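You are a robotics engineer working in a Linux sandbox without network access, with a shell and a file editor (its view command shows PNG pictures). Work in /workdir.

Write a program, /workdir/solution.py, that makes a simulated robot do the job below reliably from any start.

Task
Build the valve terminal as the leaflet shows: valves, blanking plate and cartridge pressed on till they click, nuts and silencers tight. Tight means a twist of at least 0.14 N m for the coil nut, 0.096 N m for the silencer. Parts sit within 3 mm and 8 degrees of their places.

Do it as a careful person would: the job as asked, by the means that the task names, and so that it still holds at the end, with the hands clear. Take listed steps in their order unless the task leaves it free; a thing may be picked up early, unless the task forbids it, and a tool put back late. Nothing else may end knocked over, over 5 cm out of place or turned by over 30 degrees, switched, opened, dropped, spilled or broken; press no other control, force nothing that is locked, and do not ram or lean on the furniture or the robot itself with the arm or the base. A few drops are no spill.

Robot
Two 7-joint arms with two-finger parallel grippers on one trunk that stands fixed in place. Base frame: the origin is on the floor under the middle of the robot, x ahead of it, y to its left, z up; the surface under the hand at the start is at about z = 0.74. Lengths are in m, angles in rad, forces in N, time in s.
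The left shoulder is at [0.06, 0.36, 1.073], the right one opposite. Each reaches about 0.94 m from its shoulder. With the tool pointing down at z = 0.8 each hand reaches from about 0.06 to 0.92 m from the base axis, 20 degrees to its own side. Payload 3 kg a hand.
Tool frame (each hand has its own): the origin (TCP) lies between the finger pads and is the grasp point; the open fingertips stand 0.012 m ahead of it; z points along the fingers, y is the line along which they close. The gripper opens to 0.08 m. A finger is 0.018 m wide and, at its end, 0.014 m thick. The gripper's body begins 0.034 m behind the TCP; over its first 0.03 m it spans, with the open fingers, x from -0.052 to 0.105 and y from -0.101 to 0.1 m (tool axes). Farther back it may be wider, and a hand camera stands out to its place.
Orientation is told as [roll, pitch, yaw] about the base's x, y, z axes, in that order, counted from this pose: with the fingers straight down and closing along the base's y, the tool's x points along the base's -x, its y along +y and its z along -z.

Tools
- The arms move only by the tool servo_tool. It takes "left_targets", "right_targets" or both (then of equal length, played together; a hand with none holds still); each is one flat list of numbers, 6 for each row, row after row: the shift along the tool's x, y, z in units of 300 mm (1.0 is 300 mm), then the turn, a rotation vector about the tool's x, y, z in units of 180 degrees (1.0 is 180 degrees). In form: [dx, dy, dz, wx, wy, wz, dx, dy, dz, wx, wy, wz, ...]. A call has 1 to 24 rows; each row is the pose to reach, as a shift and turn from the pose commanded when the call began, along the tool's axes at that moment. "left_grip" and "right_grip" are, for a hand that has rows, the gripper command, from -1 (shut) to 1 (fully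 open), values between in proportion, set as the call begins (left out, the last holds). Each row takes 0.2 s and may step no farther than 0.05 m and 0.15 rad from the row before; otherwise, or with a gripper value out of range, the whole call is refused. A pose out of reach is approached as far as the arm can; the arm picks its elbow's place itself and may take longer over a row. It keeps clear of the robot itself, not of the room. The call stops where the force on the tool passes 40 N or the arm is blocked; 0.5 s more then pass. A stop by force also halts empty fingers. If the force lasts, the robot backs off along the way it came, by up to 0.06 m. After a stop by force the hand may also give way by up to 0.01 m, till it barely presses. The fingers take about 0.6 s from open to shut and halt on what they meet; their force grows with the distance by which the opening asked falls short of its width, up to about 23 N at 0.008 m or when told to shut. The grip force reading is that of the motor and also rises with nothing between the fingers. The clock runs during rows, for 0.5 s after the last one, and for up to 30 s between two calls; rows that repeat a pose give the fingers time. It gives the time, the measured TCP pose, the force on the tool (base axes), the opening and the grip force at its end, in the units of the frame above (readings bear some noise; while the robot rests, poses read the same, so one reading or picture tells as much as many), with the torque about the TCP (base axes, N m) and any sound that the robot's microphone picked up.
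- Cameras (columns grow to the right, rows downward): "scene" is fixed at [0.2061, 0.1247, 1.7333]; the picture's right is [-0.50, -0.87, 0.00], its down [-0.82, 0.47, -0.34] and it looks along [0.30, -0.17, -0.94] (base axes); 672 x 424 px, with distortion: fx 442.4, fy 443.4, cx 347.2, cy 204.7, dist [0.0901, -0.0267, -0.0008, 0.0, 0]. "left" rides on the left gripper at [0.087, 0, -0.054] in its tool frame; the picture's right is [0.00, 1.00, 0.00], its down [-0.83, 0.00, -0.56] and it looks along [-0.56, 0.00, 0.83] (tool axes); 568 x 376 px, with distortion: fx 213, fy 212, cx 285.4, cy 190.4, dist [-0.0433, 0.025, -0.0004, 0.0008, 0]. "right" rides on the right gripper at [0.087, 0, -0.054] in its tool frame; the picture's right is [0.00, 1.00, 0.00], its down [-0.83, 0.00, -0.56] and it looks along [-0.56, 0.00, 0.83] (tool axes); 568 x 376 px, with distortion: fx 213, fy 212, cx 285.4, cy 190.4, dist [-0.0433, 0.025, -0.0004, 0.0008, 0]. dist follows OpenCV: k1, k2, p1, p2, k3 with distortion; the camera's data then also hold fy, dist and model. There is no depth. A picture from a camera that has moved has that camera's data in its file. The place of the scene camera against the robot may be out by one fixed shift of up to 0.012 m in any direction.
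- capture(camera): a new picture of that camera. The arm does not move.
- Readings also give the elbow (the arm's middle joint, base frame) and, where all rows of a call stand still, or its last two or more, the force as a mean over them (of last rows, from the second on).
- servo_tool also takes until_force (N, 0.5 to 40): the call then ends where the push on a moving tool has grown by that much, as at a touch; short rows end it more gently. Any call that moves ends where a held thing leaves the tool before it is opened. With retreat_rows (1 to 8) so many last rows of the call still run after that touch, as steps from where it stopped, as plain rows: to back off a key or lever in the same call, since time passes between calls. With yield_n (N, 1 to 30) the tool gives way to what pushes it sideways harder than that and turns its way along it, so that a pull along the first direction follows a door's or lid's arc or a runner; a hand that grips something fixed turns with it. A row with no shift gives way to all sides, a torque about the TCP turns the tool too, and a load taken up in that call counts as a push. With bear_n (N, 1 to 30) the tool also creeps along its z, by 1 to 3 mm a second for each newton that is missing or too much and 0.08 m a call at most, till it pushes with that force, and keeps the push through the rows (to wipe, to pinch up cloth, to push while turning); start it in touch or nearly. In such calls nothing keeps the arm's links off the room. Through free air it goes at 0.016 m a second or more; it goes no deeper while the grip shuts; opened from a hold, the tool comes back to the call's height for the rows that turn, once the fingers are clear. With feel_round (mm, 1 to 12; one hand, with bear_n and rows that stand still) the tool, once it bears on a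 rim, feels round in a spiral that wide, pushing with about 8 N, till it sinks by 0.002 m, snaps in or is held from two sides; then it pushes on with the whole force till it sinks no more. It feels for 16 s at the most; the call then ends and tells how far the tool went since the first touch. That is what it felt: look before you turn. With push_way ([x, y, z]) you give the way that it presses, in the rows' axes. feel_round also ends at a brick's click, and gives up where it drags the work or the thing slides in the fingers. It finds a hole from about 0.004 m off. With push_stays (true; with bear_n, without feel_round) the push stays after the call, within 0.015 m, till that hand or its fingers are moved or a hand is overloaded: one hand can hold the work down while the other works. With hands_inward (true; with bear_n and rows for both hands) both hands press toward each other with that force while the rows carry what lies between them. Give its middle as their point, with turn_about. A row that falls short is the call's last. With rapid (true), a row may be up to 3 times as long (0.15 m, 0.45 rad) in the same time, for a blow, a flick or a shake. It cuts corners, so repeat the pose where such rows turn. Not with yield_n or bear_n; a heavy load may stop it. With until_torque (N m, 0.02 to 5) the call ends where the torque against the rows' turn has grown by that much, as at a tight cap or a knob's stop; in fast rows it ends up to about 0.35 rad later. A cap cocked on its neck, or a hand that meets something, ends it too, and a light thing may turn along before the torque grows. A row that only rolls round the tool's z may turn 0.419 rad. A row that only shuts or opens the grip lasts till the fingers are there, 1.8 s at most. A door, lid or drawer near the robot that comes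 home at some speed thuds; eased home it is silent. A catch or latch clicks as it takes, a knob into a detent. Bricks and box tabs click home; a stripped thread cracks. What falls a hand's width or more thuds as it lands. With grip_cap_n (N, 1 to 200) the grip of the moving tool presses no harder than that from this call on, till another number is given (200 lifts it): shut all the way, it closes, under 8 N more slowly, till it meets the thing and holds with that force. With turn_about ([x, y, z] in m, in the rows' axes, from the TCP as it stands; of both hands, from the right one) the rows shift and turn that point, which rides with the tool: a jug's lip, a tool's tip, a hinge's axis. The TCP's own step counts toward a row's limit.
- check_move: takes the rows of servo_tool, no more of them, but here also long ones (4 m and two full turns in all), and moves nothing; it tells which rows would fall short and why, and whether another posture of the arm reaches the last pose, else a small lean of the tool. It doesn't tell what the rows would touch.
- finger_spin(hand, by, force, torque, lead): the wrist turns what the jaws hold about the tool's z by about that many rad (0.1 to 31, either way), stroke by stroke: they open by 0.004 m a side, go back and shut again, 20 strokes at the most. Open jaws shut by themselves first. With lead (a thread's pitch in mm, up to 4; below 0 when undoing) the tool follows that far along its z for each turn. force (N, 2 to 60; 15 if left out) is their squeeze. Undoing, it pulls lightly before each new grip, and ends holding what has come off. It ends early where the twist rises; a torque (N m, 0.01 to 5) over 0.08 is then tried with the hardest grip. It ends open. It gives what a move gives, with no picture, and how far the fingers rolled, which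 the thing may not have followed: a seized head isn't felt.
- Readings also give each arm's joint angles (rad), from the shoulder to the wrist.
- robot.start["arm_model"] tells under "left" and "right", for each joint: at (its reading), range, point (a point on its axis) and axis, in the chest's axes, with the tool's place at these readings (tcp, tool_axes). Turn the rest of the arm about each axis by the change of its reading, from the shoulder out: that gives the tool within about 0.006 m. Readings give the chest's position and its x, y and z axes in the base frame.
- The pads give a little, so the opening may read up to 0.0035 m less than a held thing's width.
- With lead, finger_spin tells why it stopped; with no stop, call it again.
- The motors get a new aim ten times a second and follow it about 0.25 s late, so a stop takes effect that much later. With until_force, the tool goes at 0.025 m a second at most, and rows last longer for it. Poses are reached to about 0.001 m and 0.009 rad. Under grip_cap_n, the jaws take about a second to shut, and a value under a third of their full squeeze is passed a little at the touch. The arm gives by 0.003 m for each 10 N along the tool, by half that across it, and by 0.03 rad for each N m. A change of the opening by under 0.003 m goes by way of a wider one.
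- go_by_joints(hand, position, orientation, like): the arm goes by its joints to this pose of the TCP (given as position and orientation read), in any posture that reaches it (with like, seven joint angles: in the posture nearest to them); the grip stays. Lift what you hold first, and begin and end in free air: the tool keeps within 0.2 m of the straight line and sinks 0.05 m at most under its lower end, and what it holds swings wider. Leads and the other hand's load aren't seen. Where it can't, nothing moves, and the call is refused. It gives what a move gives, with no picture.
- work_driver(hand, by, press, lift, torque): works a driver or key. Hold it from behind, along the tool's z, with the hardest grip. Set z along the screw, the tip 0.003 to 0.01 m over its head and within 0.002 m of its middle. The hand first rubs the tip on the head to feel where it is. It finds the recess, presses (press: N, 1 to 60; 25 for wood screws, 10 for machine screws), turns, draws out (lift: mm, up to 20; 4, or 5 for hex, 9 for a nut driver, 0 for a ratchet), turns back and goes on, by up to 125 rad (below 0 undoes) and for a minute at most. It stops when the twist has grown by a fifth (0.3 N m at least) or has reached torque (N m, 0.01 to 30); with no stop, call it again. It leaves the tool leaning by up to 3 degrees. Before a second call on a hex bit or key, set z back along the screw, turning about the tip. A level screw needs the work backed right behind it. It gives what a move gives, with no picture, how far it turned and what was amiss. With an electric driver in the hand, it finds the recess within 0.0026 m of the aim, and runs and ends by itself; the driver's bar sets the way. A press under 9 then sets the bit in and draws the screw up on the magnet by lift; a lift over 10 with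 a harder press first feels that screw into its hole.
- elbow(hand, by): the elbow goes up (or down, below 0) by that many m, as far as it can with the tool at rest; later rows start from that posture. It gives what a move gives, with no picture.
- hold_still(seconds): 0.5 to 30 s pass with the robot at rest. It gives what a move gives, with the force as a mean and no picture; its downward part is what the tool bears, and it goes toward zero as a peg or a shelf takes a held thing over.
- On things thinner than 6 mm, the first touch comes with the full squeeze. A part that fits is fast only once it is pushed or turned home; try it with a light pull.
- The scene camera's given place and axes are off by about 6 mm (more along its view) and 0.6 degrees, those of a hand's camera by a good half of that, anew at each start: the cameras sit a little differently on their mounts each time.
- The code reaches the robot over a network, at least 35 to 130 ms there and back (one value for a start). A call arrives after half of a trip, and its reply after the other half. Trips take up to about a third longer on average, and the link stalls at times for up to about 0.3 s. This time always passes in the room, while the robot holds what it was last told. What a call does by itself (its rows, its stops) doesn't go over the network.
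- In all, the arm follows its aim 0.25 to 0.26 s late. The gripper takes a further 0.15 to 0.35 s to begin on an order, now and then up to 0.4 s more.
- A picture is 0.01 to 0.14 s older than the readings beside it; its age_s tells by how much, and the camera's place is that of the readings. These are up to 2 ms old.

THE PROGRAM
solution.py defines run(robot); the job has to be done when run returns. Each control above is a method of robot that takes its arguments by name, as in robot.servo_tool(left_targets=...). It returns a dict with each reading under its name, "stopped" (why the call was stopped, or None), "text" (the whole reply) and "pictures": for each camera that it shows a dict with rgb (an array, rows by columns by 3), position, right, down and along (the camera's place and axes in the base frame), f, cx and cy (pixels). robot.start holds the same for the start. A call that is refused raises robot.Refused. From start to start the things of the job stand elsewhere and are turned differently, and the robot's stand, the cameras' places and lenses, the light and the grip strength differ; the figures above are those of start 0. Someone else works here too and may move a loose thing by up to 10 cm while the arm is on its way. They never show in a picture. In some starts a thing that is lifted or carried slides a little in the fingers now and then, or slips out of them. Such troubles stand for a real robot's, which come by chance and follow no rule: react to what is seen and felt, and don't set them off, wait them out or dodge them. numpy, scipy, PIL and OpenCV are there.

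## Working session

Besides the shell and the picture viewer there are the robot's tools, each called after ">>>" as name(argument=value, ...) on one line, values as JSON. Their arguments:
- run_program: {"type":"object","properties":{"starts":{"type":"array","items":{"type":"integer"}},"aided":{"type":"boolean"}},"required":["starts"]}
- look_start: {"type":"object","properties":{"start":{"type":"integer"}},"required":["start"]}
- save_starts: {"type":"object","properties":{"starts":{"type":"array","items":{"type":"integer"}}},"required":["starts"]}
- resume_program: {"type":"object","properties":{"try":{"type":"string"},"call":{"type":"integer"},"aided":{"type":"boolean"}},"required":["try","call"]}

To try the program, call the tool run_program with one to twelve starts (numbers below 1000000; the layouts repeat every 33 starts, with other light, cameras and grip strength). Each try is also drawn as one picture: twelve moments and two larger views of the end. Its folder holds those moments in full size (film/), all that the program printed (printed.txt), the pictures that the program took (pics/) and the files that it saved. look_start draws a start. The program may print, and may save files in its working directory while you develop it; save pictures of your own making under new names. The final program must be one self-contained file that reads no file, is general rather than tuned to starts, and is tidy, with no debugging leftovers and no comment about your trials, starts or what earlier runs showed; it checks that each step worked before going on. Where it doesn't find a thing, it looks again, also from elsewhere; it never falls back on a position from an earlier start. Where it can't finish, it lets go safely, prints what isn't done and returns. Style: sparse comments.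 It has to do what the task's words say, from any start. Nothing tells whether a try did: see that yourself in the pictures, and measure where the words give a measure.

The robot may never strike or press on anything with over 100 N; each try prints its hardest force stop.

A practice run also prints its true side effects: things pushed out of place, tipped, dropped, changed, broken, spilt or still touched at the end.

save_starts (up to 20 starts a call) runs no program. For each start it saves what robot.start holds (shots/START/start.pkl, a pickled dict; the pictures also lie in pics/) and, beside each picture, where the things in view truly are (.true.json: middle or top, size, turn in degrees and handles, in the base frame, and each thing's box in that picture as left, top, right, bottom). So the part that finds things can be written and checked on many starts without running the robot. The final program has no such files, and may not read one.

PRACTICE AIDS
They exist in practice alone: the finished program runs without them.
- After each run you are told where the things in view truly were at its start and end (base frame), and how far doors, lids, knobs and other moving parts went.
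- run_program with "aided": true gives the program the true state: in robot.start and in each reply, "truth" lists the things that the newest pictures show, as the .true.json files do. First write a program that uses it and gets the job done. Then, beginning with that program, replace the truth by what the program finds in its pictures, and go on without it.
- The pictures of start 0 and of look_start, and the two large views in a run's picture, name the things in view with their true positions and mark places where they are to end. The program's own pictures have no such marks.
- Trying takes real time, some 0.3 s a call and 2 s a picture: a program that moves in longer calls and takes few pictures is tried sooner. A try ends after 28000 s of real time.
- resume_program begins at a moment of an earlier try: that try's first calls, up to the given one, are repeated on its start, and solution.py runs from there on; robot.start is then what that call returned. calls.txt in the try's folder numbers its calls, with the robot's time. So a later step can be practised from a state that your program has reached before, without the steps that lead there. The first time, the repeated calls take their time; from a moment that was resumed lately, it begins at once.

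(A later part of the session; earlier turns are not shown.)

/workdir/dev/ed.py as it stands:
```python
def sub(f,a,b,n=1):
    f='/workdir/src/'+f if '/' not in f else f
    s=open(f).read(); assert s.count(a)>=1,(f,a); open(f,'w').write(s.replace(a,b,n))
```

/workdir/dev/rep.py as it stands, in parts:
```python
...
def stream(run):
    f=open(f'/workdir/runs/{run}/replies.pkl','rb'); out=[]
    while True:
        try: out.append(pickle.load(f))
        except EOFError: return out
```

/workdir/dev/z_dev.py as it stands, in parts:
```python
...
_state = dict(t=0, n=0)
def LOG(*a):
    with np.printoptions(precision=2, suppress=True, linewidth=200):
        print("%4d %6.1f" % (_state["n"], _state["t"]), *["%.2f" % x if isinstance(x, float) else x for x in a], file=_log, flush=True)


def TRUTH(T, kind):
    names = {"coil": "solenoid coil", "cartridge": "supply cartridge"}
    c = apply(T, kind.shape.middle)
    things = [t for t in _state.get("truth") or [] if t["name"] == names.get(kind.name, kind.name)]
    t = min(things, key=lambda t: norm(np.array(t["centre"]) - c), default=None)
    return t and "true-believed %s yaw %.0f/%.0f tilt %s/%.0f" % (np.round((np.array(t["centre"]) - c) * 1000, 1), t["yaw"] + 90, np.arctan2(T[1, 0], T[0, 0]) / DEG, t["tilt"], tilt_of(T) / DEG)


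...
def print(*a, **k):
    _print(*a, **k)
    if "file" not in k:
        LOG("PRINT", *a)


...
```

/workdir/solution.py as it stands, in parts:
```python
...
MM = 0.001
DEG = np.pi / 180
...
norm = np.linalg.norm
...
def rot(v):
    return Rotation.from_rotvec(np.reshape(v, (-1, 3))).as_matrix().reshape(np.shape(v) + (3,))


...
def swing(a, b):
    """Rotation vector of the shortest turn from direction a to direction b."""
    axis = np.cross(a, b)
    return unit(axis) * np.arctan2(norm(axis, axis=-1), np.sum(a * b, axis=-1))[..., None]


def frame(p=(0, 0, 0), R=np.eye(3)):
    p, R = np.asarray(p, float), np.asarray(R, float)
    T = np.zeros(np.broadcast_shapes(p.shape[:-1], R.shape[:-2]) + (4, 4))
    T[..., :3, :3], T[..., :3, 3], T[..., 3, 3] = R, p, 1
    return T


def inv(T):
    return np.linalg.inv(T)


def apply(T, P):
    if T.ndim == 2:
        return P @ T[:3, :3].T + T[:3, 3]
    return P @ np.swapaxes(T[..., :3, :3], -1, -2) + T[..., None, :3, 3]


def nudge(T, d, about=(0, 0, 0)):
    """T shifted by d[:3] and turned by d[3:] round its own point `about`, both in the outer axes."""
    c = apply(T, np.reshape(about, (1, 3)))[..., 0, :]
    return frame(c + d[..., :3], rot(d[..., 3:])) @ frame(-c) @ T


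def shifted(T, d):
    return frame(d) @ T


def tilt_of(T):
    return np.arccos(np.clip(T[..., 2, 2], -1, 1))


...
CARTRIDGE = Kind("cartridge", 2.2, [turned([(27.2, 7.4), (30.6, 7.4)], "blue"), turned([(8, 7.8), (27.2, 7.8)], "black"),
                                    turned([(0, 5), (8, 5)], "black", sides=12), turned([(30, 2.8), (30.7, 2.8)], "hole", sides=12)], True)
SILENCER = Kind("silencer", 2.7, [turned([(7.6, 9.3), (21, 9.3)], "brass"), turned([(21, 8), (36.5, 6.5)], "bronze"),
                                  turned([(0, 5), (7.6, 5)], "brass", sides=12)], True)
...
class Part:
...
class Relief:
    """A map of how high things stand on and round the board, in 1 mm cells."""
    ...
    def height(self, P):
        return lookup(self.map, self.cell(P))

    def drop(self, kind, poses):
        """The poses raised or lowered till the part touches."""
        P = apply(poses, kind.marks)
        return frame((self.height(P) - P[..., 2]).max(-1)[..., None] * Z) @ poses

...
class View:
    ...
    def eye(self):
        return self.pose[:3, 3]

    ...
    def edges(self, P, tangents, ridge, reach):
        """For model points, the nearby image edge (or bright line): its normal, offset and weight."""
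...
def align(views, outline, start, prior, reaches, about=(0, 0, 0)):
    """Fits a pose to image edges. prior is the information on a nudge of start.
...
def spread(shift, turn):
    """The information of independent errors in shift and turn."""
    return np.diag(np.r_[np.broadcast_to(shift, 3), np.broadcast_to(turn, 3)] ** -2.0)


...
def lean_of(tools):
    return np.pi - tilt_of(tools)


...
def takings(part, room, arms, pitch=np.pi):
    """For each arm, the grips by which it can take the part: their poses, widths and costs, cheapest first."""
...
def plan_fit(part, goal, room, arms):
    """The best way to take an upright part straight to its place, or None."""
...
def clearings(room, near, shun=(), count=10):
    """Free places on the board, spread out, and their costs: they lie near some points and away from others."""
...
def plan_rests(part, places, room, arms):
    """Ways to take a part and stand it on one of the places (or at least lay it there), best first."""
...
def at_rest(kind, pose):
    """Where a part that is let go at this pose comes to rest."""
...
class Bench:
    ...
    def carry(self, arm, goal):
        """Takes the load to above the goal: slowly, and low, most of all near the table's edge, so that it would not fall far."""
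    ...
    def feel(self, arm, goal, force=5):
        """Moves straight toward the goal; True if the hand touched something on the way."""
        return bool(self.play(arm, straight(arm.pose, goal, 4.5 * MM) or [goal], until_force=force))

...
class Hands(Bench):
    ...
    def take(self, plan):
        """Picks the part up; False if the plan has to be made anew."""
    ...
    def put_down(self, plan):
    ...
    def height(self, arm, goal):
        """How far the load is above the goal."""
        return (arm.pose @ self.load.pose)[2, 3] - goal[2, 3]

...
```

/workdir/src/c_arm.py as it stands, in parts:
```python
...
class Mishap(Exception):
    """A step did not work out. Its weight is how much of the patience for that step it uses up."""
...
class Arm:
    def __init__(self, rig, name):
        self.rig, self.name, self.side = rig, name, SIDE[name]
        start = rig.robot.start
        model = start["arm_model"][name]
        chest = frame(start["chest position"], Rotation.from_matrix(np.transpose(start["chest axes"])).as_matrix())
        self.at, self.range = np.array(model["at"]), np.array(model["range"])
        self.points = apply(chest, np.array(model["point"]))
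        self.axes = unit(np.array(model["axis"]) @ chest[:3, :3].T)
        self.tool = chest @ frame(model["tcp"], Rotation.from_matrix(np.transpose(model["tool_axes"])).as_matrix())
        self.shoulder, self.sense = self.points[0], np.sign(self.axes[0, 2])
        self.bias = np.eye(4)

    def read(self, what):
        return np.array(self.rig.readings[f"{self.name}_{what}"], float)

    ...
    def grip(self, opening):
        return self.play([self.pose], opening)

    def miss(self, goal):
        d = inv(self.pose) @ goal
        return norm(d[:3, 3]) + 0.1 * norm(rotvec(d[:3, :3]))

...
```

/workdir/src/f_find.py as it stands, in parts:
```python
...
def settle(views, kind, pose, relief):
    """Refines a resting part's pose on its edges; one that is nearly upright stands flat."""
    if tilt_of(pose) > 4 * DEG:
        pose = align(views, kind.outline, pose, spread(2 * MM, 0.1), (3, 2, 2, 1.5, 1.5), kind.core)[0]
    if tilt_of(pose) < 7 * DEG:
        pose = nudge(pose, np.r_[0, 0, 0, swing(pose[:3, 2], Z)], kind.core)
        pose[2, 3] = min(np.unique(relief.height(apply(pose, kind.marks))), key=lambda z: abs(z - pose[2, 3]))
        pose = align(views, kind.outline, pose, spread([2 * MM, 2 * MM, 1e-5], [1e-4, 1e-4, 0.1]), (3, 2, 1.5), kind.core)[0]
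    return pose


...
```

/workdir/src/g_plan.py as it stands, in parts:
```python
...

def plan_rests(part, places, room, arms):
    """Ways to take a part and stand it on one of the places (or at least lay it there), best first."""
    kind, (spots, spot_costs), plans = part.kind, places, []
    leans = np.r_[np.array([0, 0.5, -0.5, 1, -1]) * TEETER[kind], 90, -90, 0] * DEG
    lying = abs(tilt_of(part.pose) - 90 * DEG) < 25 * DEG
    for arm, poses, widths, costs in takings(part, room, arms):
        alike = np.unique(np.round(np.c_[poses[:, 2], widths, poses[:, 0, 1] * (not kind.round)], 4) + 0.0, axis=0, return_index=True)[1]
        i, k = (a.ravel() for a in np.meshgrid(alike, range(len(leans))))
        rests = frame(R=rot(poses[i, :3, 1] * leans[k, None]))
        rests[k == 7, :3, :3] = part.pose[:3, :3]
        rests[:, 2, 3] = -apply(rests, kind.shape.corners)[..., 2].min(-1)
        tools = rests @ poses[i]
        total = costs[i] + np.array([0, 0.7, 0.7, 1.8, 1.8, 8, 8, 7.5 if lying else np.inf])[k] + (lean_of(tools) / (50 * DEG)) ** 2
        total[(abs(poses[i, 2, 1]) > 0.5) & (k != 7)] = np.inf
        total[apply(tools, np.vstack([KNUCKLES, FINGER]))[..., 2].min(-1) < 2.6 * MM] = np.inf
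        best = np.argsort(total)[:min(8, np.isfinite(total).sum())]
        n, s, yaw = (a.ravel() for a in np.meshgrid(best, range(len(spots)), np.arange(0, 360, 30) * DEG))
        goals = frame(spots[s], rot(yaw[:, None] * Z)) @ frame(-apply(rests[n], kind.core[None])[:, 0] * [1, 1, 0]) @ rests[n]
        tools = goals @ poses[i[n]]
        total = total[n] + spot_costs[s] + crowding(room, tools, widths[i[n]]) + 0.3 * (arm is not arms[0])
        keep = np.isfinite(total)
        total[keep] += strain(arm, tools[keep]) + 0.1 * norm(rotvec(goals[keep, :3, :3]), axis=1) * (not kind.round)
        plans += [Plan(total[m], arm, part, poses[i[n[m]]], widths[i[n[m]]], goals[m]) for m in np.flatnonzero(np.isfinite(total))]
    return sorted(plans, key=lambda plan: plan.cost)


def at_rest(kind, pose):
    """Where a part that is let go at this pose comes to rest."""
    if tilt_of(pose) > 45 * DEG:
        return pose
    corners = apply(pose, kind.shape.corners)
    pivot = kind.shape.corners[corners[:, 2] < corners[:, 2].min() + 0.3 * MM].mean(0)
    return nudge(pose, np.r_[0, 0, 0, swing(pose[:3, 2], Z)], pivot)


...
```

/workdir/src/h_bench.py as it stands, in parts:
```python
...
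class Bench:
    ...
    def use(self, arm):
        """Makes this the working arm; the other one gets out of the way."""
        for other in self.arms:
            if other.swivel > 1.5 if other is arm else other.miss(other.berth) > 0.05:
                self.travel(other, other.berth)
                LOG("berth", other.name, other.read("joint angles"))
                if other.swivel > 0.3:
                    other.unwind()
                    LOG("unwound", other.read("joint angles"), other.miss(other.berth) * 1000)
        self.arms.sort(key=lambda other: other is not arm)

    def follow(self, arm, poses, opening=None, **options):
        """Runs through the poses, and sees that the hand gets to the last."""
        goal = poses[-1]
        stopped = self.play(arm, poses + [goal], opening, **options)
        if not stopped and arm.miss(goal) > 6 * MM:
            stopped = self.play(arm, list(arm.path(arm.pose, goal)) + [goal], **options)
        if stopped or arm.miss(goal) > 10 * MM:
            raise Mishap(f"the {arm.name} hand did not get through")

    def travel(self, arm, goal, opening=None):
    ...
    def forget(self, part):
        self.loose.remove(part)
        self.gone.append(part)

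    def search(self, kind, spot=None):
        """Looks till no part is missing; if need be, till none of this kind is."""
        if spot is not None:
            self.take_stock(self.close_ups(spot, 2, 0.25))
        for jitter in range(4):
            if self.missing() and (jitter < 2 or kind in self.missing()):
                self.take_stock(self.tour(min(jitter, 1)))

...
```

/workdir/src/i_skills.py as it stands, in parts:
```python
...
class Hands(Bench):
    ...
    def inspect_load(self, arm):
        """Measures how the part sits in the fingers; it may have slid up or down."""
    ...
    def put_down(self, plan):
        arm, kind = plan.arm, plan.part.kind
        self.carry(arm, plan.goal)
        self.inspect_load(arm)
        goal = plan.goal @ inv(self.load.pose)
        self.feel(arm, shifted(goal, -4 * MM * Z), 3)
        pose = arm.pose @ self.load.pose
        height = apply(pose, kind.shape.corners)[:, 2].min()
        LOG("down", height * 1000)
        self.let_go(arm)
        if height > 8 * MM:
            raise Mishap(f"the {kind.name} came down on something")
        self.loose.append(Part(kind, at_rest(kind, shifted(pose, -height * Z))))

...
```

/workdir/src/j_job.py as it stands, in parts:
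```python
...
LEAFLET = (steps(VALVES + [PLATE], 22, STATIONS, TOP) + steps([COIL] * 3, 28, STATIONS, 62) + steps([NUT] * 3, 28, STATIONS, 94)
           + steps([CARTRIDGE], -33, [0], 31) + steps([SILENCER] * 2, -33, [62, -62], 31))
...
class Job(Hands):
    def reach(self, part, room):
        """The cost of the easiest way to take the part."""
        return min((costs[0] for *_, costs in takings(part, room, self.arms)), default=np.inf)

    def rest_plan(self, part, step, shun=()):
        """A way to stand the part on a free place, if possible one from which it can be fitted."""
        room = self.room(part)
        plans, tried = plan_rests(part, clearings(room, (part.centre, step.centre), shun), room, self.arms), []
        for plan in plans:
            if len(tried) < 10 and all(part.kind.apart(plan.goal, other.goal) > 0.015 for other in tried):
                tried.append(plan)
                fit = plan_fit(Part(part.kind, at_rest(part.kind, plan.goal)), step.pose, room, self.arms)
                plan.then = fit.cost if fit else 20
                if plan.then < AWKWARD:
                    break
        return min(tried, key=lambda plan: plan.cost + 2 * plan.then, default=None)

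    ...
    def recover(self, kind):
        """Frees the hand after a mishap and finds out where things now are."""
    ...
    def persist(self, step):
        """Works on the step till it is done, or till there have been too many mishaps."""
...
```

```bash
cd /workdir; cp -r src tmp/src_022; cat dev/ed.py; python3 - <<'EOF'
import os; os.chdir('/workdir')
def sub(f,a,b):
    s=open('src/'+f).read(); assert s.count(a)==1,(f,a,s.count(a)); open('src/'+f,'w').write(s.replace(a,b))
sub('f_find.py','''    """Refines a resting part's pose on its edges; one that is nearly upright stands flat."""
    if tilt_of(pose) > 4 * DEG:
        pose = align(views, kind.outline, pose, spread(2 * MM, 0.1), (3, 2, 2, 1.5, 1.5), kind.core)[0]
    if tilt_of(pose) < 7 * DEG:
        pose = nudge(pose, np.r_[0, 0, 0, swing(pose[:3, 2], Z)], kind.core)
        pose[2, 3] = min(np.unique(relief.height(apply(pose, kind.marks))), key=lambda z: abs(z - pose[2, 3]))
        pose = align(views, kind.outline, pose, spread([2 * MM, 2 * MM, 1e-5], [1e-4, 1e-4, 0.1]), (3, 2, 1.5), kind.core)[0]
    return pose
''','''    """Refines a resting part's pose on its edges. One that is nearly upright stands flat; a round one on even ground lies level."""
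    if tilt_of(pose) > 4 * DEG:
        pose = align(views, kind.outline, pose, spread(2 * MM, 0.1), (3, 2, 2, 1.5, 1.5), kind.core)[0]
    if tilt_of(pose) < 7 * DEG:
        pose = nudge(pose, np.r_[0, 0, 0, swing(pose[:3, 2], Z)], kind.core)
        pose[2, 3] = min(np.unique(relief.height(apply(pose, kind.marks))), key=lambda z: abs(z - pose[2, 3]))
    elif kind.round and abs(pose[2, 2]) < 0.5 and np.ptp(relief.height(apply(pose, kind.marks))) < MM:
        pose = relief.drop(kind, nudge(pose, np.r_[0, 0, 0, swing(pose[:3, 2], pose[:3, 2] * [1, 1, 0])], kind.core))
    else:
        return pose
    return align(views, kind.outline, pose, spread([2 * MM, 2 * MM, 1e-5], [1e-4, 1e-4, 0.1]), (3, 2, 1.5), kind.core)[0]
''')
sub('j_job.py','''    def reach(self, part, room):
        """The cost of the easiest way to take the part."""
        return min((costs[0] for *_, costs in takings(part, room, self.arms)), default=np.inf)
''','''    def reach(self, part, room, pitch=np.pi):
        """The cost of the easiest way to take the part, with the fingers at most pitch off its axis."""
        return min((costs[0] for *_, costs in takings(part, room, self.arms, pitch)), default=np.inf)

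    def outlook(self, part, step, room):
        """The cost of fitting the part from where it is. For one that lies, some chance keeps the same move from coming again."""
        if tilt_of(part.pose) > 45 * DEG:
            return 20 + min(self.reach(part, room, 50 * DEG), 10) + self.rng.uniform(0, 1)
        fit = plan_fit(part, step.pose, room, self.arms)
        return fit.cost if fit else 20
''')
sub('j_job.py','''                fit = plan_fit(Part(part.kind, at_rest(part.kind, plan.goal)), step.pose, room, self.arms)
                plan.then = fit.cost if fit else 20
''','''                plan.then = self.outlook(Part(part.kind, at_rest(part.kind, plan.goal)), step, room)
''')
sub('c_arm.py','''        self.bias = np.eye(4)
''','''        self.bias, self.astray = np.eye(4), False
''')
sub('h_bench.py','''        """Makes this the working arm; the other one gets out of the way."""
        for other in self.arms:
            if other.swivel > 1.5 if other is arm else other.miss(other.berth) > 0.05:
''','''        """Makes this the working arm, afresh from its berth if it is cramped; the other one gets out of the way."""
        for other in self.arms:
            if (other.astray or other.swivel > 1.5) if other is arm else other.miss(other.berth) > 0.05:
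''')
sub('h_bench.py','''        if stopped or arm.miss(goal) > 10 * MM:
            raise Mishap(f"the {arm.name} hand did not get through")
''','''        arm.astray = bool(stopped) or arm.miss(goal) > 10 * MM
        if arm.astray:
            LOG("astray", arm.miss(goal) * 1000, arm.read("joint angles"), arm.read("position"), self.rig.readings["text"][:300])
            raise Mishap(f"the {arm.name} hand did not get through")
''')
EOF
cat > dev/t_stand.py <<'EOF'


def _run(robot):
    job = Job(robot)
    for step in LEAFLET[:7]:
        job.persist(step)
    rng = np.random.default_rng(int(abs(robot.start["left_position"][0]) * 1e4))
    results = []

    def truth(kind, near):
        names = {"cartridge": "supply cartridge"}
        ts = [t for t in _state.get("truth") or [] if t["name"] == names.get(kind.name, kind.name)]
        t = min(ts, key=lambda t: norm(np.array(t["centre"]) - apply(job.rig.board, near)), default=None)
        return t and t["tilt"]

    def closest(kind, spot):
        return min((p for p in job.loose if p.kind is kind), key=lambda p: norm(p.centre - spot))

    for kind in (SILENCER, CARTRIDGE, SILENCER, CARTRIDGE, SILENCER):
        step = next(s for s in LEAFLET if s.kind is kind)
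        spot, trace = np.array([-0.12, 0, 0]), []
        try:
            laid = 0
            for _ in range(5):
                part = closest(kind, spot)
                room = job.room(part)
                plans = [p for p in plan_rests(part, clearings(room, (part.centre,)), room, job.arms) if tilt_of(p.goal) > 45 * DEG]
                plans = [p for p in plans if p.cost < plans[0].cost + 0.7]
                if not plans:
                    break
                plan = plans[rng.integers(len(plans))]
                if job.take(plan):
                    job.put_down(plan)
                    spot, laid = job.loose[-1].centre, laid + 1
                if laid == 2:
                    break
        except Mishap as m:
            LOG("laying", m)
            job.recover(kind)
        for n in range(7):
            try:
                part = closest(kind, spot)
                spot = part.centre
                job.forget(part)
                job.search(kind, spot)
                part = closest(kind, spot)
                trace.append("%s/%.0f" % (truth(kind, spot), tilt_of(part.pose) / DEG))
                LOG("STATE", kind.name, part.centre * 1000, part.pose[:3, 2], TRUTH(job.rig.board @ part.pose, kind))
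                if tilt_of(part.pose) < DEG:
                    break
                plan = job.rest_plan(part, step)
                if not plan:
                    trace.append("noplan")
                    break
                LOG("plan", plan.part.kind.name, plan.then, plan.arm.name, plan.cost, "pitch", lean_of(plan.grip) / DEG, "grip", plan.grip[:3, 3] * 1000, plan.width * 1000,
                    "goal tilt", tilt_of(plan.goal) / DEG, plan.goal[:3, 3] * 1000)
                if job.take(plan):
                    job.put_down(plan)
                    spot = job.loose[-1].centre
                else:
                    trace.append("doubt")
            except Mishap as m:
                LOG("MISHAP", m)
                trace.append(str(m)[-22:])
                try:
                    job.recover(kind)
                except Mishap as m:
                    trace.append("again")
            except ValueError:
                trace.append("lost")
                break
        print(kind.name, " ".join(trace))
EOF
cat src/*.py dev/z_dev.py dev/t_stand.py > solution.py; python3 -m py_compile solution.py
cat > dev/t_out.py <<'EOF'
import sys,time,glob,numpy as np
exec(open('/workdir/dev/rep.py').read())
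ns={'LOG':lambda *a:None}; exec(''.join(open(f).read() for f in sorted(glob.glob('/workdir/src/*.py'))),ns); globals().update(ns)
class R: start=stream('023_start1035')[0]
job=Job(R); job.fitted=LEAFLET[:12]
for yaw in range(0,360,45):
    p=Part(SILENCER,Relief().drop(SILENCER,frame([-0.117,-0.16,0],rot(yaw*DEG*Z)@rot(90*DEG*Y)))); job.loose=[p]
    t=time.time(); plan=job.rest_plan(p,LEAFLET[-1])
    print(yaw,plan.arm.name,'%.1f %.1f pitch %.0f tilt %.0f'%(plan.cost,plan.then,lean_of(plan.grip)/DEG,tilt_of(plan.goal)/DEG),np.round(plan.grip[:3,3]*1000),'outlook %.1f'%job.outlook(p,LEAFLET[-1],job.room(p)),'%.1fs'%(time.time()-t))
EOF
python3 dev/t_out.py
```

```text
def sub(f,a,b,n=1):
    f='/workdir/src/'+f if '/' not in f else f
    s=open(f).read(); assert s.count(a)>=1,(f,a); open(f,'w').write(s.replace(a,b,n))
0 right 8.2 0.7 pitch 75 tilt 8 [-7.  0. 35.] outlook 30.6 1.3s
45 right 8.7 22.3 pitch 90 tilt 90 [-7.  0. 16.] outlook 30.0 0.5s
90 left 8.3 0.8 pitch 75 tilt 8 [-7.  0. 35.] outlook 30.9 0.5s
135 left 7.9 0.8 pitch 75 tilt 8 [-7.  0. 35.] outlook 22.3 0.5s
180 right 7.7 0.7 pitch 75 tilt 8 [-7.  0. 35.] outlook 23.0 0.6s
225 right 7.7 0.7 pitch 75 tilt 8 [-7.  0. 35.] outlook 22.7 0.6s
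270 right 8.1 0.7 pitch 75 tilt 8 [-7.  0. 35.] outlook 30.9 0.6s
315 right 7.8 0.7 pitch 75 tilt 8 [-7.  0. 35.] outlook 22.8 0.6s
```

```bash
cd /workdir; python3 - <<'EOF'
exec(open('dev/ed.py').read())
sub('i_skills.py','''        self.carry(arm, plan.goal)
        self.inspect_load(arm)
        goal = plan.goal @ inv(self.load.pose)
        self.feel(arm, shifted(goal, -4 * MM * Z), 3)
''','''        self.carry(arm, plan.goal)
        level = (plan.goal @ inv(self.load.pose))[2, 3]
        self.inspect_load(arm)
        goal = plan.goal @ inv(self.load.pose)
        goal[2, 3] = min(goal[2, 3], level) - 4 * MM
        self.feel(arm, goal, 3)
''')
EOF
cat src/*.py dev/z_dev.py dev/t_stand.py > solution.py; python3 -m py_compile solution.py
```

```text
(no output)
```

>>> run_program(starts=[1035,1023,1025,1030,1034,1040,1048,1024], aided=true)

```text
start 1035: the program ran to its end; ended at 427 s after 236 calls; force stops 0; side effects: none; picture: runs/025_start1035/film.png
truly, at the start (base frame, m): solenoid coil middle [0.539, 0.076, 0.764], turned -137.0 degrees; solenoid coil middle [0.729, -0.204, 0.764], turned 35.0 degrees; solenoid coil middle [0.647, -0.232, 0.764], turned 171.0 degrees; red valve middle [0.718, 0.264, 0.781], turned 7.0 degrees; yellow valve middle [0.429, 0.126, 0.778], turned 115.0 degrees; green valve middle [0.493, -0.073, 0.781], turned 137.0 degrees; coil nut middle [0.756, -0.025, 0.754], turned -17.0 degrees; coil nut middle [0.446, 0.231, 0.754], turned -134.0 degrees; coil nut middle [0.418, -0.074, 0.746], turned 25.0 degrees; blanking plate middle [0.752, 0.205, 0.756], turned -61.0 degrees; silencer middle [0.564, 0.308, 0.759], turned -112.0 degrees; silencer middle [0.45, -0.132, 0.766], turned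 -149.0 degrees; supply cartridge middle [0.467, 0.05, 0.763], turned -81.0 degrees; valve manifold middle [0.641, 0.01, 0.77], turned -90.0 degrees; valve kit board middle [0.606, 0.01, 0.748], turned -90.0 degrees; lab shirt middle [0.557, 0.491, 0.79]
truly, at the end (base frame, m): solenoid coil middle [0.676, 0.085, 0.826], turned -89.0 degrees; solenoid coil middle [0.676, -0.014, 0.826], turned -90.0 degrees; solenoid coil middle [0.676, 0.035, 0.826], turned -90.0 degrees; red valve middle [0.663, 0.085, 0.819], turned -91.0 degrees; yellow valve middle [0.663, 0.035, 0.819], turned -90.0 degrees; green valve middle [0.663, -0.015, 0.819], turned -90.0 degrees; coil nut middle [0.556, -0.178, 0.754], turned 140.0 degrees; coil nut middle [0.446, 0.231, 0.754], turned -134.0 degrees; coil nut middle [0.418, -0.074, 0.746], turned 25.0 degrees; blanking plate middle [0.663, -0.065, 0.795], turned -90.0 degrees; silencer middle [0.564, 0.308, 0.759], turned -112.0 degrees; silencer middle [0.45, -0.132, 0.766], turned -149.0 degrees; supply cartridge middle [0.467, 0.05, 0.763], turned -81.0 degrees; valve kit board middle [0.606, 0.01, 0.748], turned -90.0 degrees; valve manifold middle [0.641, 0.01, 0.77], turned -90.0 degrees; lab shirt middle [0.557, 0.491, 0.79]
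silencer 0/0
cartridge 0/0
silencer 0/0
cartridge 0/0
silencer 0/0
sim 427 s, cpu 46 s, 236 calls

start 1023: the program ran to its end; ended at 330 s after 195 calls; force stops 0; side effects: none; picture: runs/025_start1023/film.png
truly, at the start (base frame, m): solenoid coil middle [0.425, -0.143, 0.76], turned 59.0 degrees; solenoid coil middle [0.544, -0.06, 0.764], turned -165.0 degrees; solenoid coil middle [0.646, -0.156, 0.764], turned -178.0 degrees; red valve middle [0.451, 0.047, 0.781], turned 138.0 degrees; yellow valve middle [0.486, 0.226, 0.781], turned 150.0 degrees; green valve middle [0.745, 0.002, 0.781], turned -89.0 degrees; coil nut middle [0.452, 0.153, 0.754], turned -134.0 degrees; coil nut middle [0.495, 0.107, 0.754], turned 41.0 degrees; coil nut middle [0.739, 0.13, 0.754], turned -66.0 degrees; blanking plate middle [0.691, 0.297, 0.755], turned -113.0 degrees; silencer middle [0.57, 0.162, 0.766], turned 8.0 degrees; silencer middle [0.77, -0.212, 0.766], turned 6.0 degrees; supply cartridge middle [0.497, -0.099, 0.763], turned 83.0 degrees; lab shirt middle [0.557, 0.491, 0.79]; wash basket middle [0.671, 0.485, 0.77], turned 90.0 degrees; lab shirt middle [0.777, 0.492, 0.79]
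truly, at the end (base frame, m): solenoid coil middle [0.676, -0.015, 0.826], turned -90.0 degrees; solenoid coil middle [0.676, 0.035, 0.826], turned -90.0 degrees; solenoid coil middle [0.676, 0.086, 0.826], turned -90.0 degrees; red valve middle [0.663, 0.085, 0.819], turned -90.0 degrees; yellow valve middle [0.663, 0.035, 0.819], turned -90.0 degrees; green valve middle [0.663, -0.015, 0.819], turned -89.0 degrees; coil nut middle [0.452, 0.153, 0.754], turned -134.0 degrees; coil nut middle [0.495, 0.107, 0.754], turned 41.0 degrees; coil nut middle [0.739, 0.13, 0.754], turned -66.0 degrees; blanking plate middle [0.663, -0.065, 0.795], turned -89.0 degrees; silencer middle [0.57, 0.162, 0.766], turned 8.0 degrees; silencer middle [0.77, -0.212, 0.766], turned 6.0 degrees; supply cartridge middle [0.497, -0.099, 0.763], turned 83.0 degrees; valve manifold middle [0.641, 0.01, 0.77], turned -90.0 degrees; valve kit board middle [0.606, 0.01, 0.748], turned -90.0 degrees; lab shirt middle [0.557, 0.491, 0.79]
silencer 0/0
cartridge 0/0
silencer 0/0
cartridge 0/0
silencer 0/0
sim 329 s, cpu 35 s, 195 calls

start 1025: the program ran to its end; ended at 366 s after 209 calls; force stops 0; side effects: none; picture: runs/025_start1025/film.png
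truly, at the start (base frame, m): solenoid coil middle [0.449, -0.172, 0.764], turned 166.0 degrees; solenoid coil middle [0.33, -0.098, 0.762], turned -133.0 degrees; solenoid coil middle [0.534, -0.289, 0.764], turned -93.0 degrees; red valve middle [0.412, 0.083, 0.781], turned 98.0 degrees; yellow valve middle [0.38, -0.177, 0.781], turned -134.0 degrees; green valve middle [0.414, 0.024, 0.781], turned 5.0 degrees; coil nut middle [0.353, 0.073, 0.754], turned 142.0 degrees; coil nut middle [0.507, 0.116, 0.754], turned 156.0 degrees; coil nut middle [0.654, -0.164, 0.754], turned 84.0 degrees; blanking plate middle [0.587, 0.177, 0.756], turned 158.0 degrees; silencer middle [0.365, 0.158, 0.766], turned -86.0 degrees; silencer middle [0.654, -0.255, 0.766], turned -70.0 degrees; supply cartridge middle [0.665, -0.106, 0.763], turned -128.0 degrees; valve manifold middle [0.541, -0.09, 0.77], turned -90.0 degrees; valve kit board middle [0.506, -0.09, 0.748], turned -90.0 degrees; lab shirt middle [0.457, 0.391, 0.79]
truly, at the end (base frame, m): solenoid coil middle [0.575, -0.065, 0.826], turned -91.0 degrees; solenoid coil middle [0.576, -0.114, 0.826], turned -91.0 degrees; solenoid coil middle [0.575, -0.015, 0.826], turned -90.0 degrees; red valve middle [0.563, -0.015, 0.819], turned -90.0 degrees; yellow valve middle [0.563, -0.065, 0.819], turned -90.0 degrees; green valve middle [0.563, -0.115, 0.819], turned -90.0 degrees; coil nut middle [0.353, 0.073, 0.754], turned 142.0 degrees; coil nut middle [0.507, 0.116, 0.754], turned 156.0 degrees; coil nut middle [0.654, -0.164, 0.754], turned 84.0 degrees; blanking plate middle [0.563, -0.165, 0.795], turned -90.0 degrees; silencer middle [0.365, 0.158, 0.766], turned -86.0 degrees; silencer middle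 [0.654, -0.255, 0.766], turned -70.0 degrees; supply cartridge middle [0.416, -0.091, 0.763], turned 2.0 degrees; lab shirt middle [0.457, 0.391, 0.79]; wash basket middle [0.571, 0.385, 0.77], turned 90.0 degrees; valve kit board middle [0.506, -0.09, 0.748], turned -90.0 degrees
silencer 0/0
cartridge 0/0
silencer 0/0
cartridge 0/0
silencer 0/0
sim 366 s, cpu 38 s, 209 calls

start 1030: the program ran to its end; ended at 283 s after 170 calls; force stops 0; side effects: none; picture: runs/025_start1030/film.png
truly, at the start (base frame, m): solenoid coil middle [0.591, -0.313, 0.764], turned 137.0 degrees; solenoid coil middle [0.687, -0.097, 0.764], turned -68.0 degrees; solenoid coil middle [0.404, -0.305, 0.764], turned -129.0 degrees; red valve middle [0.403, 0.127, 0.781], turned -18.0 degrees; yellow valve middle [0.347, -0.136, 0.753], turned -3.0 degrees; green valve middle [0.438, -0.133, 0.781], turned 5.0 degrees; coil nut middle [0.504, 0.023, 0.754], turned 100.0 degrees; coil nut middle [0.495, -0.155, 0.754], turned 115.0 degrees; coil nut middle [0.705, 0.078, 0.754], turned 124.0 degrees; blanking plate middle [0.394, -0.206, 0.756], turned -132.0 degrees; silencer middle [0.622, 0.13, 0.766], turned 61.0 degrees; silencer middle [0.531, -0.264, 0.766], turned -52.0 degrees; supply cartridge middle [0.674, -0.318, 0.763], turned -175.0 degrees; valve manifold middle [0.591, -0.09, 0.77], turned -90.0 degrees; valve kit board middle [0.556, -0.09, 0.748], turned -90.0 degrees; folded lab shirt middle [0.555, -0.544, 0.769], turned -89.0 degrees
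truly, at the end (base frame, m): solenoid coil middle [0.626, -0.116, 0.826], turned -91.0 degrees; solenoid coil middle [0.627, -0.015, 0.826], turned -90.0 degrees; solenoid coil middle [0.627, -0.065, 0.826], turned -91.0 degrees; red valve middle [0.613, -0.015, 0.819], turned -90.0 degrees; yellow valve middle [0.613, -0.065, 0.819], turned -90.0 degrees; green valve middle [0.613, -0.115, 0.819], turned -90.0 degrees; coil nut middle [0.504, 0.023, 0.754], turned 100.0 degrees; coil nut middle [0.495, -0.155, 0.754], turned 115.0 degrees; coil nut middle [0.705, 0.078, 0.754], turned 124.0 degrees; blanking plate middle [0.613, -0.165, 0.795], turned -90.0 degrees; silencer middle [0.622, 0.13, 0.766], turned 61.0 degrees; silencer middle [0.531, -0.264, 0.766], turned -52.0 degrees; supply cartridge middle [0.674, -0.318, 0.763], turned -175.0 degrees; valve manifold middle [0.591, -0.09, 0.77], turned -90.0 degrees; valve kit board middle [0.556, -0.09, 0.748], turned -90.0 degrees; folded lab shirt middle [0.555, -0.544, 0.769], turned -89.0 degrees
silencer 0/0
cartridge 0/0
silencer 0/0
cartridge 0/0
silencer 0/0
sim 283 s, cpu 35 s, 170 calls

start 1034: the program ran to its end; ended at 386 s after 228 calls; force stops 0; side effects: none; picture: runs/025_start1034/film.png
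truly, at the start (base frame, m): solenoid coil middle [0.562, -0.255, 0.764], turned 118.0 degrees; solenoid coil middle [0.568, -0.108, 0.764], turned -90.0 degrees; solenoid coil middle [0.808, -0.348, 0.764], turned -35.0 degrees; red valve middle [0.714, 0.077, 0.781], turned -90.0 degrees; yellow valve middle [0.501, -0.153, 0.781], turned -123.0 degrees; green valve middle [0.512, 0.12, 0.781], turned 171.0 degrees; coil nut middle [0.505, -0.003, 0.754], turned -118.0 degrees; coil nut middle [0.462, -0.015, 0.746], turned 124.0 degrees; coil nut middle [0.592, -0.153, 0.754], turned 38.0 degrees; blanking plate middle [0.524, -0.05, 0.756], turned 104.0 degrees; silencer middle [0.806, -0.087, 0.766], turned -143.0 degrees; silencer middle [0.626, -0.355, 0.766], turned 42.0 degrees; supply cartridge middle [0.799, -0.274, 0.763], turned -133.0 degrees; lab shirt middle [0.607, 0.341, 0.79]; wash basket middle [0.721, 0.335, 0.77], turned 90.0 degrees; lab shirt middle [0.827, 0.342, 0.79]
truly, at the end (base frame, m): solenoid coil middle [0.727, -0.115, 0.826], turned -91.0 degrees; solenoid coil middle [0.727, -0.064, 0.826], turned -90.0 degrees; solenoid coil middle [0.726, -0.165, 0.826], turned -89.0 degrees; red valve middle [0.713, -0.065, 0.819], turned -89.0 degrees; yellow valve middle [0.713, -0.115, 0.819], turned -89.0 degrees; green valve middle [0.713, -0.165, 0.819], turned -91.0 degrees; coil nut middle [0.593, 0.028, 0.754], turned -139.0 degrees; coil nut middle [0.462, -0.015, 0.746], turned 124.0 degrees; coil nut middle [0.592, -0.153, 0.754], turned 38.0 degrees; blanking plate middle [0.713, -0.215, 0.795], turned -90.0 degrees; silencer middle [0.555, -0.34, 0.766], turned -114.0 degrees; silencer middle [0.626, -0.355, 0.766],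 turned 42.0 degrees; supply cartridge middle [0.799, -0.274, 0.763], turned -133.0 degrees; valve kit board middle [0.656, -0.14, 0.748], turned -90.0 degrees; valve manifold middle [0.691, -0.14, 0.77], turned -90.0 degrees; folded lab shirt middle [0.655, -0.594, 0.769], turned -89.0 degrees
silencer 0/0
cartridge 0/0
silencer 0/0
cartridge 0/0
silencer 0/0
sim 386 s, cpu 41 s, 228 calls

start 1040: the program ran to its end; ended at 325 s after 175 calls; force stops 0; side effects: none; picture: runs/025_start1040/film.png
truly, at the start (base frame, m): solenoid coil middle [0.37, -0.165, 0.756], turned -169.0 degrees; solenoid coil middle [0.401, -0.078, 0.764], turned -2.0 degrees; solenoid coil middle [0.458, -0.325, 0.764], turned -142.0 degrees; red valve middle [0.708, 0.01, 0.781], turned 21.0 degrees; yellow valve middle [0.429, 0.098, 0.781], turned -90.0 degrees; green valve middle [0.398, 0.157, 0.781], turned -141.0 degrees; coil nut middle [0.377, 0.055, 0.746], turned -138.0 degrees; coil nut middle [0.449, -0.176, 0.754], turned -60.0 degrees; coil nut middle [0.46, -0.264, 0.754], turned -111.0 degrees; blanking plate middle [0.641, 0.124, 0.756], turned -31.0 degrees; silencer middle [0.707, -0.067, 0.766], turned 133.0 degrees; silencer middle [0.676, -0.282, 0.766], turned -136.0 degrees; supply cartridge middle [0.548, -0.258, 0.763], turned 123.0 degrees; valve manifold middle [0.591, -0.09, 0.77], turned -90.0 degrees; folded lab shirt middle [0.555, -0.544, 0.769], turned -89.0 degrees; valve kit board middle [0.556, -0.09, 0.748], turned -90.0 degrees
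truly, at the end (base frame, m): solenoid coil middle [0.626, -0.064, 0.826], turned -91.0 degrees; solenoid coil middle [0.625, -0.115, 0.826], turned -90.0 degrees; solenoid coil middle [0.626, -0.015, 0.826], turned -90.0 degrees; red valve middle [0.613, -0.015, 0.819], turned -90.0 degrees; yellow valve middle [0.613, -0.065, 0.819], turned -90.0 degrees; green valve middle [0.613, -0.115, 0.819], turned -90.0 degrees; coil nut middle [0.377, 0.055, 0.746], turned -138.0 degrees; coil nut middle [0.449, -0.176, 0.754], turned -60.0 degrees; coil nut middle [0.46, -0.264, 0.754], turned -111.0 degrees; blanking plate middle [0.613, -0.165, 0.795], turned -90.0 degrees; silencer middle [0.468, -0.031, 0.766], turned 162.0 degrees; silencer middle [0.676, -0.282, 0.766], turned -136.0 degrees; supply cartridge middle [0.548, -0.258, 0.763], turned 123.0 degrees; valve kit board middle [0.556, -0.09, 0.748], turned -90.0 degrees; valve manifold middle [0.591, -0.09, 0.77], turned -90.0 degrees; folded lab shirt middle [0.555, -0.544, 0.769], turned -89.0 degrees
silencer 0/0
cartridge 0/0
silencer 0/0
cartridge 0/0
silencer 0/0
sim 325 s, cpu 35 s, 175 calls

start 1048: the program ran to its end; ended at 321 s after 175 calls; force stops 0; side effects: none; picture: runs/025_start1048/film.png
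truly, at the start (base frame, m): solenoid coil middle [0.601, -0.169, 0.764], turned -123.0 degrees; solenoid coil middle [0.552, -0.225, 0.764], turned -82.0 degrees; solenoid coil middle [0.57, -0.101, 0.764], turned -57.0 degrees; red valve middle [0.623, 0.167, 0.781], turned -178.0 degrees; yellow valve middle [0.5, 0.212, 0.781], turned 47.0 degrees; green valve middle [0.563, 0.036, 0.781], turned 0.0 degrees; coil nut middle [0.774, 0.246, 0.754], turned 21.0 degrees; coil nut middle [0.613, -0.223, 0.754], turned 24.0 degrees; coil nut middle [0.699, 0.268, 0.754], turned 138.0 degrees; blanking plate middle [0.568, 0.183, 0.756], turned -83.0 degrees; silencer middle [0.783, 0.114, 0.766], turned -95.0 degrees; silencer middle [0.6, -0.029, 0.766], turned 53.0 degrees; supply cartridge middle [0.52, -0.155, 0.763], turned 115.0 degrees; valve manifold middle [0.691, 0.01, 0.77], turned -90.0 degrees; lab shirt middle [0.607, 0.491, 0.79]; valve kit board middle [0.656, 0.01, 0.748], turned -90.0 degrees
truly, at the end (base frame, m): solenoid coil middle [0.726, 0.085, 0.826], turned -90.0 degrees; solenoid coil middle [0.726, -0.015, 0.826], turned -90.0 degrees; solenoid coil middle [0.726, 0.035, 0.826], turned -90.0 degrees; red valve middle [0.713, 0.085, 0.819], turned -90.0 degrees; yellow valve middle [0.713, 0.035, 0.819], turned -90.0 degrees; green valve middle [0.713, -0.015, 0.819], turned -90.0 degrees; coil nut middle [0.774, 0.246, 0.754], turned 21.0 degrees; coil nut middle [0.699, 0.268, 0.754], turned 138.0 degrees; blanking plate middle [0.713, -0.065, 0.795], turned -90.0 degrees; silencer middle [0.546, 0.11, 0.766], turned 114.0 degrees; silencer middle [0.6, -0.029, 0.766], turned 53.0 degrees; supply cartridge middle [0.52, -0.155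, 0.763], turned 115.0 degrees; valve manifold middle [0.691, 0.01, 0.77], turned -90.0 degrees; valve kit board middle [0.656, 0.01, 0.748], turned -90.0 degrees; lab shirt middle [0.607, 0.491, 0.79]; valve kit leaflet middle [0.964, -0.011, 0.873], turned -91.0 degrees
silencer 0/0
cartridge 0/0
silencer 0/0
cartridge 0/0
silencer 0/0
sim 321 s, cpu 38 s, 175 calls

start 1024: the program ran to its end; ended at 462 s after 242 calls; force stops 0; side effects: none; picture: runs/025_start1024/film.png
truly, at the start (base frame, m): solenoid coil middle [0.608, -0.061, 0.764], turned -158.0 degrees; solenoid coil middle [0.669, -0.186, 0.764], turned 172.0 degrees; solenoid coil middle [0.53, -0.15, 0.761], turned 129.0 degrees; red valve middle [0.588, 0.277, 0.781], turned 0.0 degrees; yellow valve middle [0.661, 0.232, 0.781], turned -16.0 degrees; green valve middle [0.535, 0.301, 0.777], turned -171.0 degrees; coil nut middle [0.551, -0.014, 0.754], turned -115.0 degrees; coil nut middle [0.748, -0.216, 0.754], turned 54.0 degrees; coil nut middle [0.661, 0.307, 0.746], turned 36.0 degrees; blanking plate middle [0.641, 0.123, 0.756], turned -30.0 degrees; silencer middle [0.566, 0.16, 0.766], turned 170.0 degrees; silencer middle [0.694, -0.24, 0.766], turned -160.0 degrees; supply cartridge middle [0.593, -0.144, 0.763], turned -110.0 degrees; folded lab shirt middle [0.705, -0.444, 0.769], turned -89.0 degrees; folded lab shirt middle [0.722, -0.439, 0.749], turned -91.0 degrees; lab shirt middle [0.657, 0.491, 0.79]
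truly, at the end (base frame, m): solenoid coil middle [0.776, 0.085, 0.826], turned -90.0 degrees; solenoid coil middle [0.777, 0.035, 0.826], turned -90.0 degrees; solenoid coil middle [0.776, -0.014, 0.826], turned -92.0 degrees; red valve middle [0.763, 0.085, 0.819], turned -90.0 degrees; yellow valve middle [0.763, 0.035, 0.819], turned -90.0 degrees; green valve middle [0.763, -0.015, 0.819], turned -91.0 degrees; coil nut middle [0.551, -0.014, 0.754], turned -115.0 degrees; coil nut middle [0.748, -0.216, 0.754], turned 54.0 degrees; coil nut middle [0.661, 0.307, 0.746], turned 36.0 degrees; blanking plate middle [0.763, -0.065, 0.795], turned -90.0 degrees; silencer middle [0.613, 0.161, 0.766], turned 125.0 degrees; silencer middle [0.694, -0.24, 0.766], turned -160.0 degrees; supply cartridge middle [0.593, -0.144, 0.763], turned -110.0 degrees; valve manifold middle [0.741, 0.01, 0.77], turned -90.0 degrees; valve kit board middle [0.706, 0.01, 0.748], turned -90.0 degrees; lab shirt middle [0.657, 0.491, 0.79]
silencer 0/0
cartridge 0/0
silencer 0/176 90/90 0/0
cartridge 0/0
silencer 0/0
sim 462 s, cpu 48 s, 242 calls
```

```bash
cd /workdir; grep -A8 "tilt 0/176" runs/025_start1024/log.txt | cut -c1-200; python3 - <<'EOF'
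s=open('src/g_plan.py').read()
f=s[s.index('def plan_rests'):s.index('def at_rest')].replace('plan_rests','plan_lay').replace('[0, 0.7, 0.7, 1.8, 1.8, 8, 8,','[np.inf, np.inf, np.inf, np.inf, np.inf, 8, 8,')
t=open('dev/t_stand.py').read()
t=t.replace('for p in plan_rests(part','for p in plan_lay(part')
open('dev/t_stand.py','w').write(t+'\n\n'+f)
EOF
cat src/*.py dev/z_dev.py dev/t_stand.py > solution.py; python3 -m py_compile solution.py
```

```text
 203  375.9 STATE silencer [-174.88  150.18   22.99] [-0.05 -0.05 -1.  ] true-believed [ 0.3 -0.1 -1.8] yaw 260/48 tilt 0/176
 203  375.9 plan silencer 22.63 left 12.09 pitch 112.50 grip [-8.31  0.   12.56] 18.60 goal tilt 90.00 [-120.7   170.      9.26]
 208  388.7 grip 18.60 17.40 28.10 [ 0.06 -0.02  0.06]
 210  393.6 load silencer 0.27 0.28 [ 0.   -0.04  1.52 -0.05  0.09 -0.11] true-believed [-0.8 -0.6 -1.9] yaw 184/-52 tilt 86/90
 211  396.9 down 1.70
 217  407.9 STATE silencer [-144.44  169.21    9.14] [0.99 0.11 0.  ] true-believed [ 0.7 -0.8 -0.4] yaw 181/167 tilt 90/90
 217  407.9 plan silencer 0.82 left 7.66 pitch 75.00 grip [-6.56  0.   35.42] 14.60 goal tilt 8.00 [-126.99  150.      0.69]
 222  417.4 grip 14.60 14.50 27.80 [ 0.19 -0.23  0.3 ]
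 224  422.1 load silencer 0.33 1.08 [-0.11  0.02 -1.78  0.22  0.3  -0.01] true-believed [-0.5 -0.4  2. ] yaw 214/0 tilt 9/8
```

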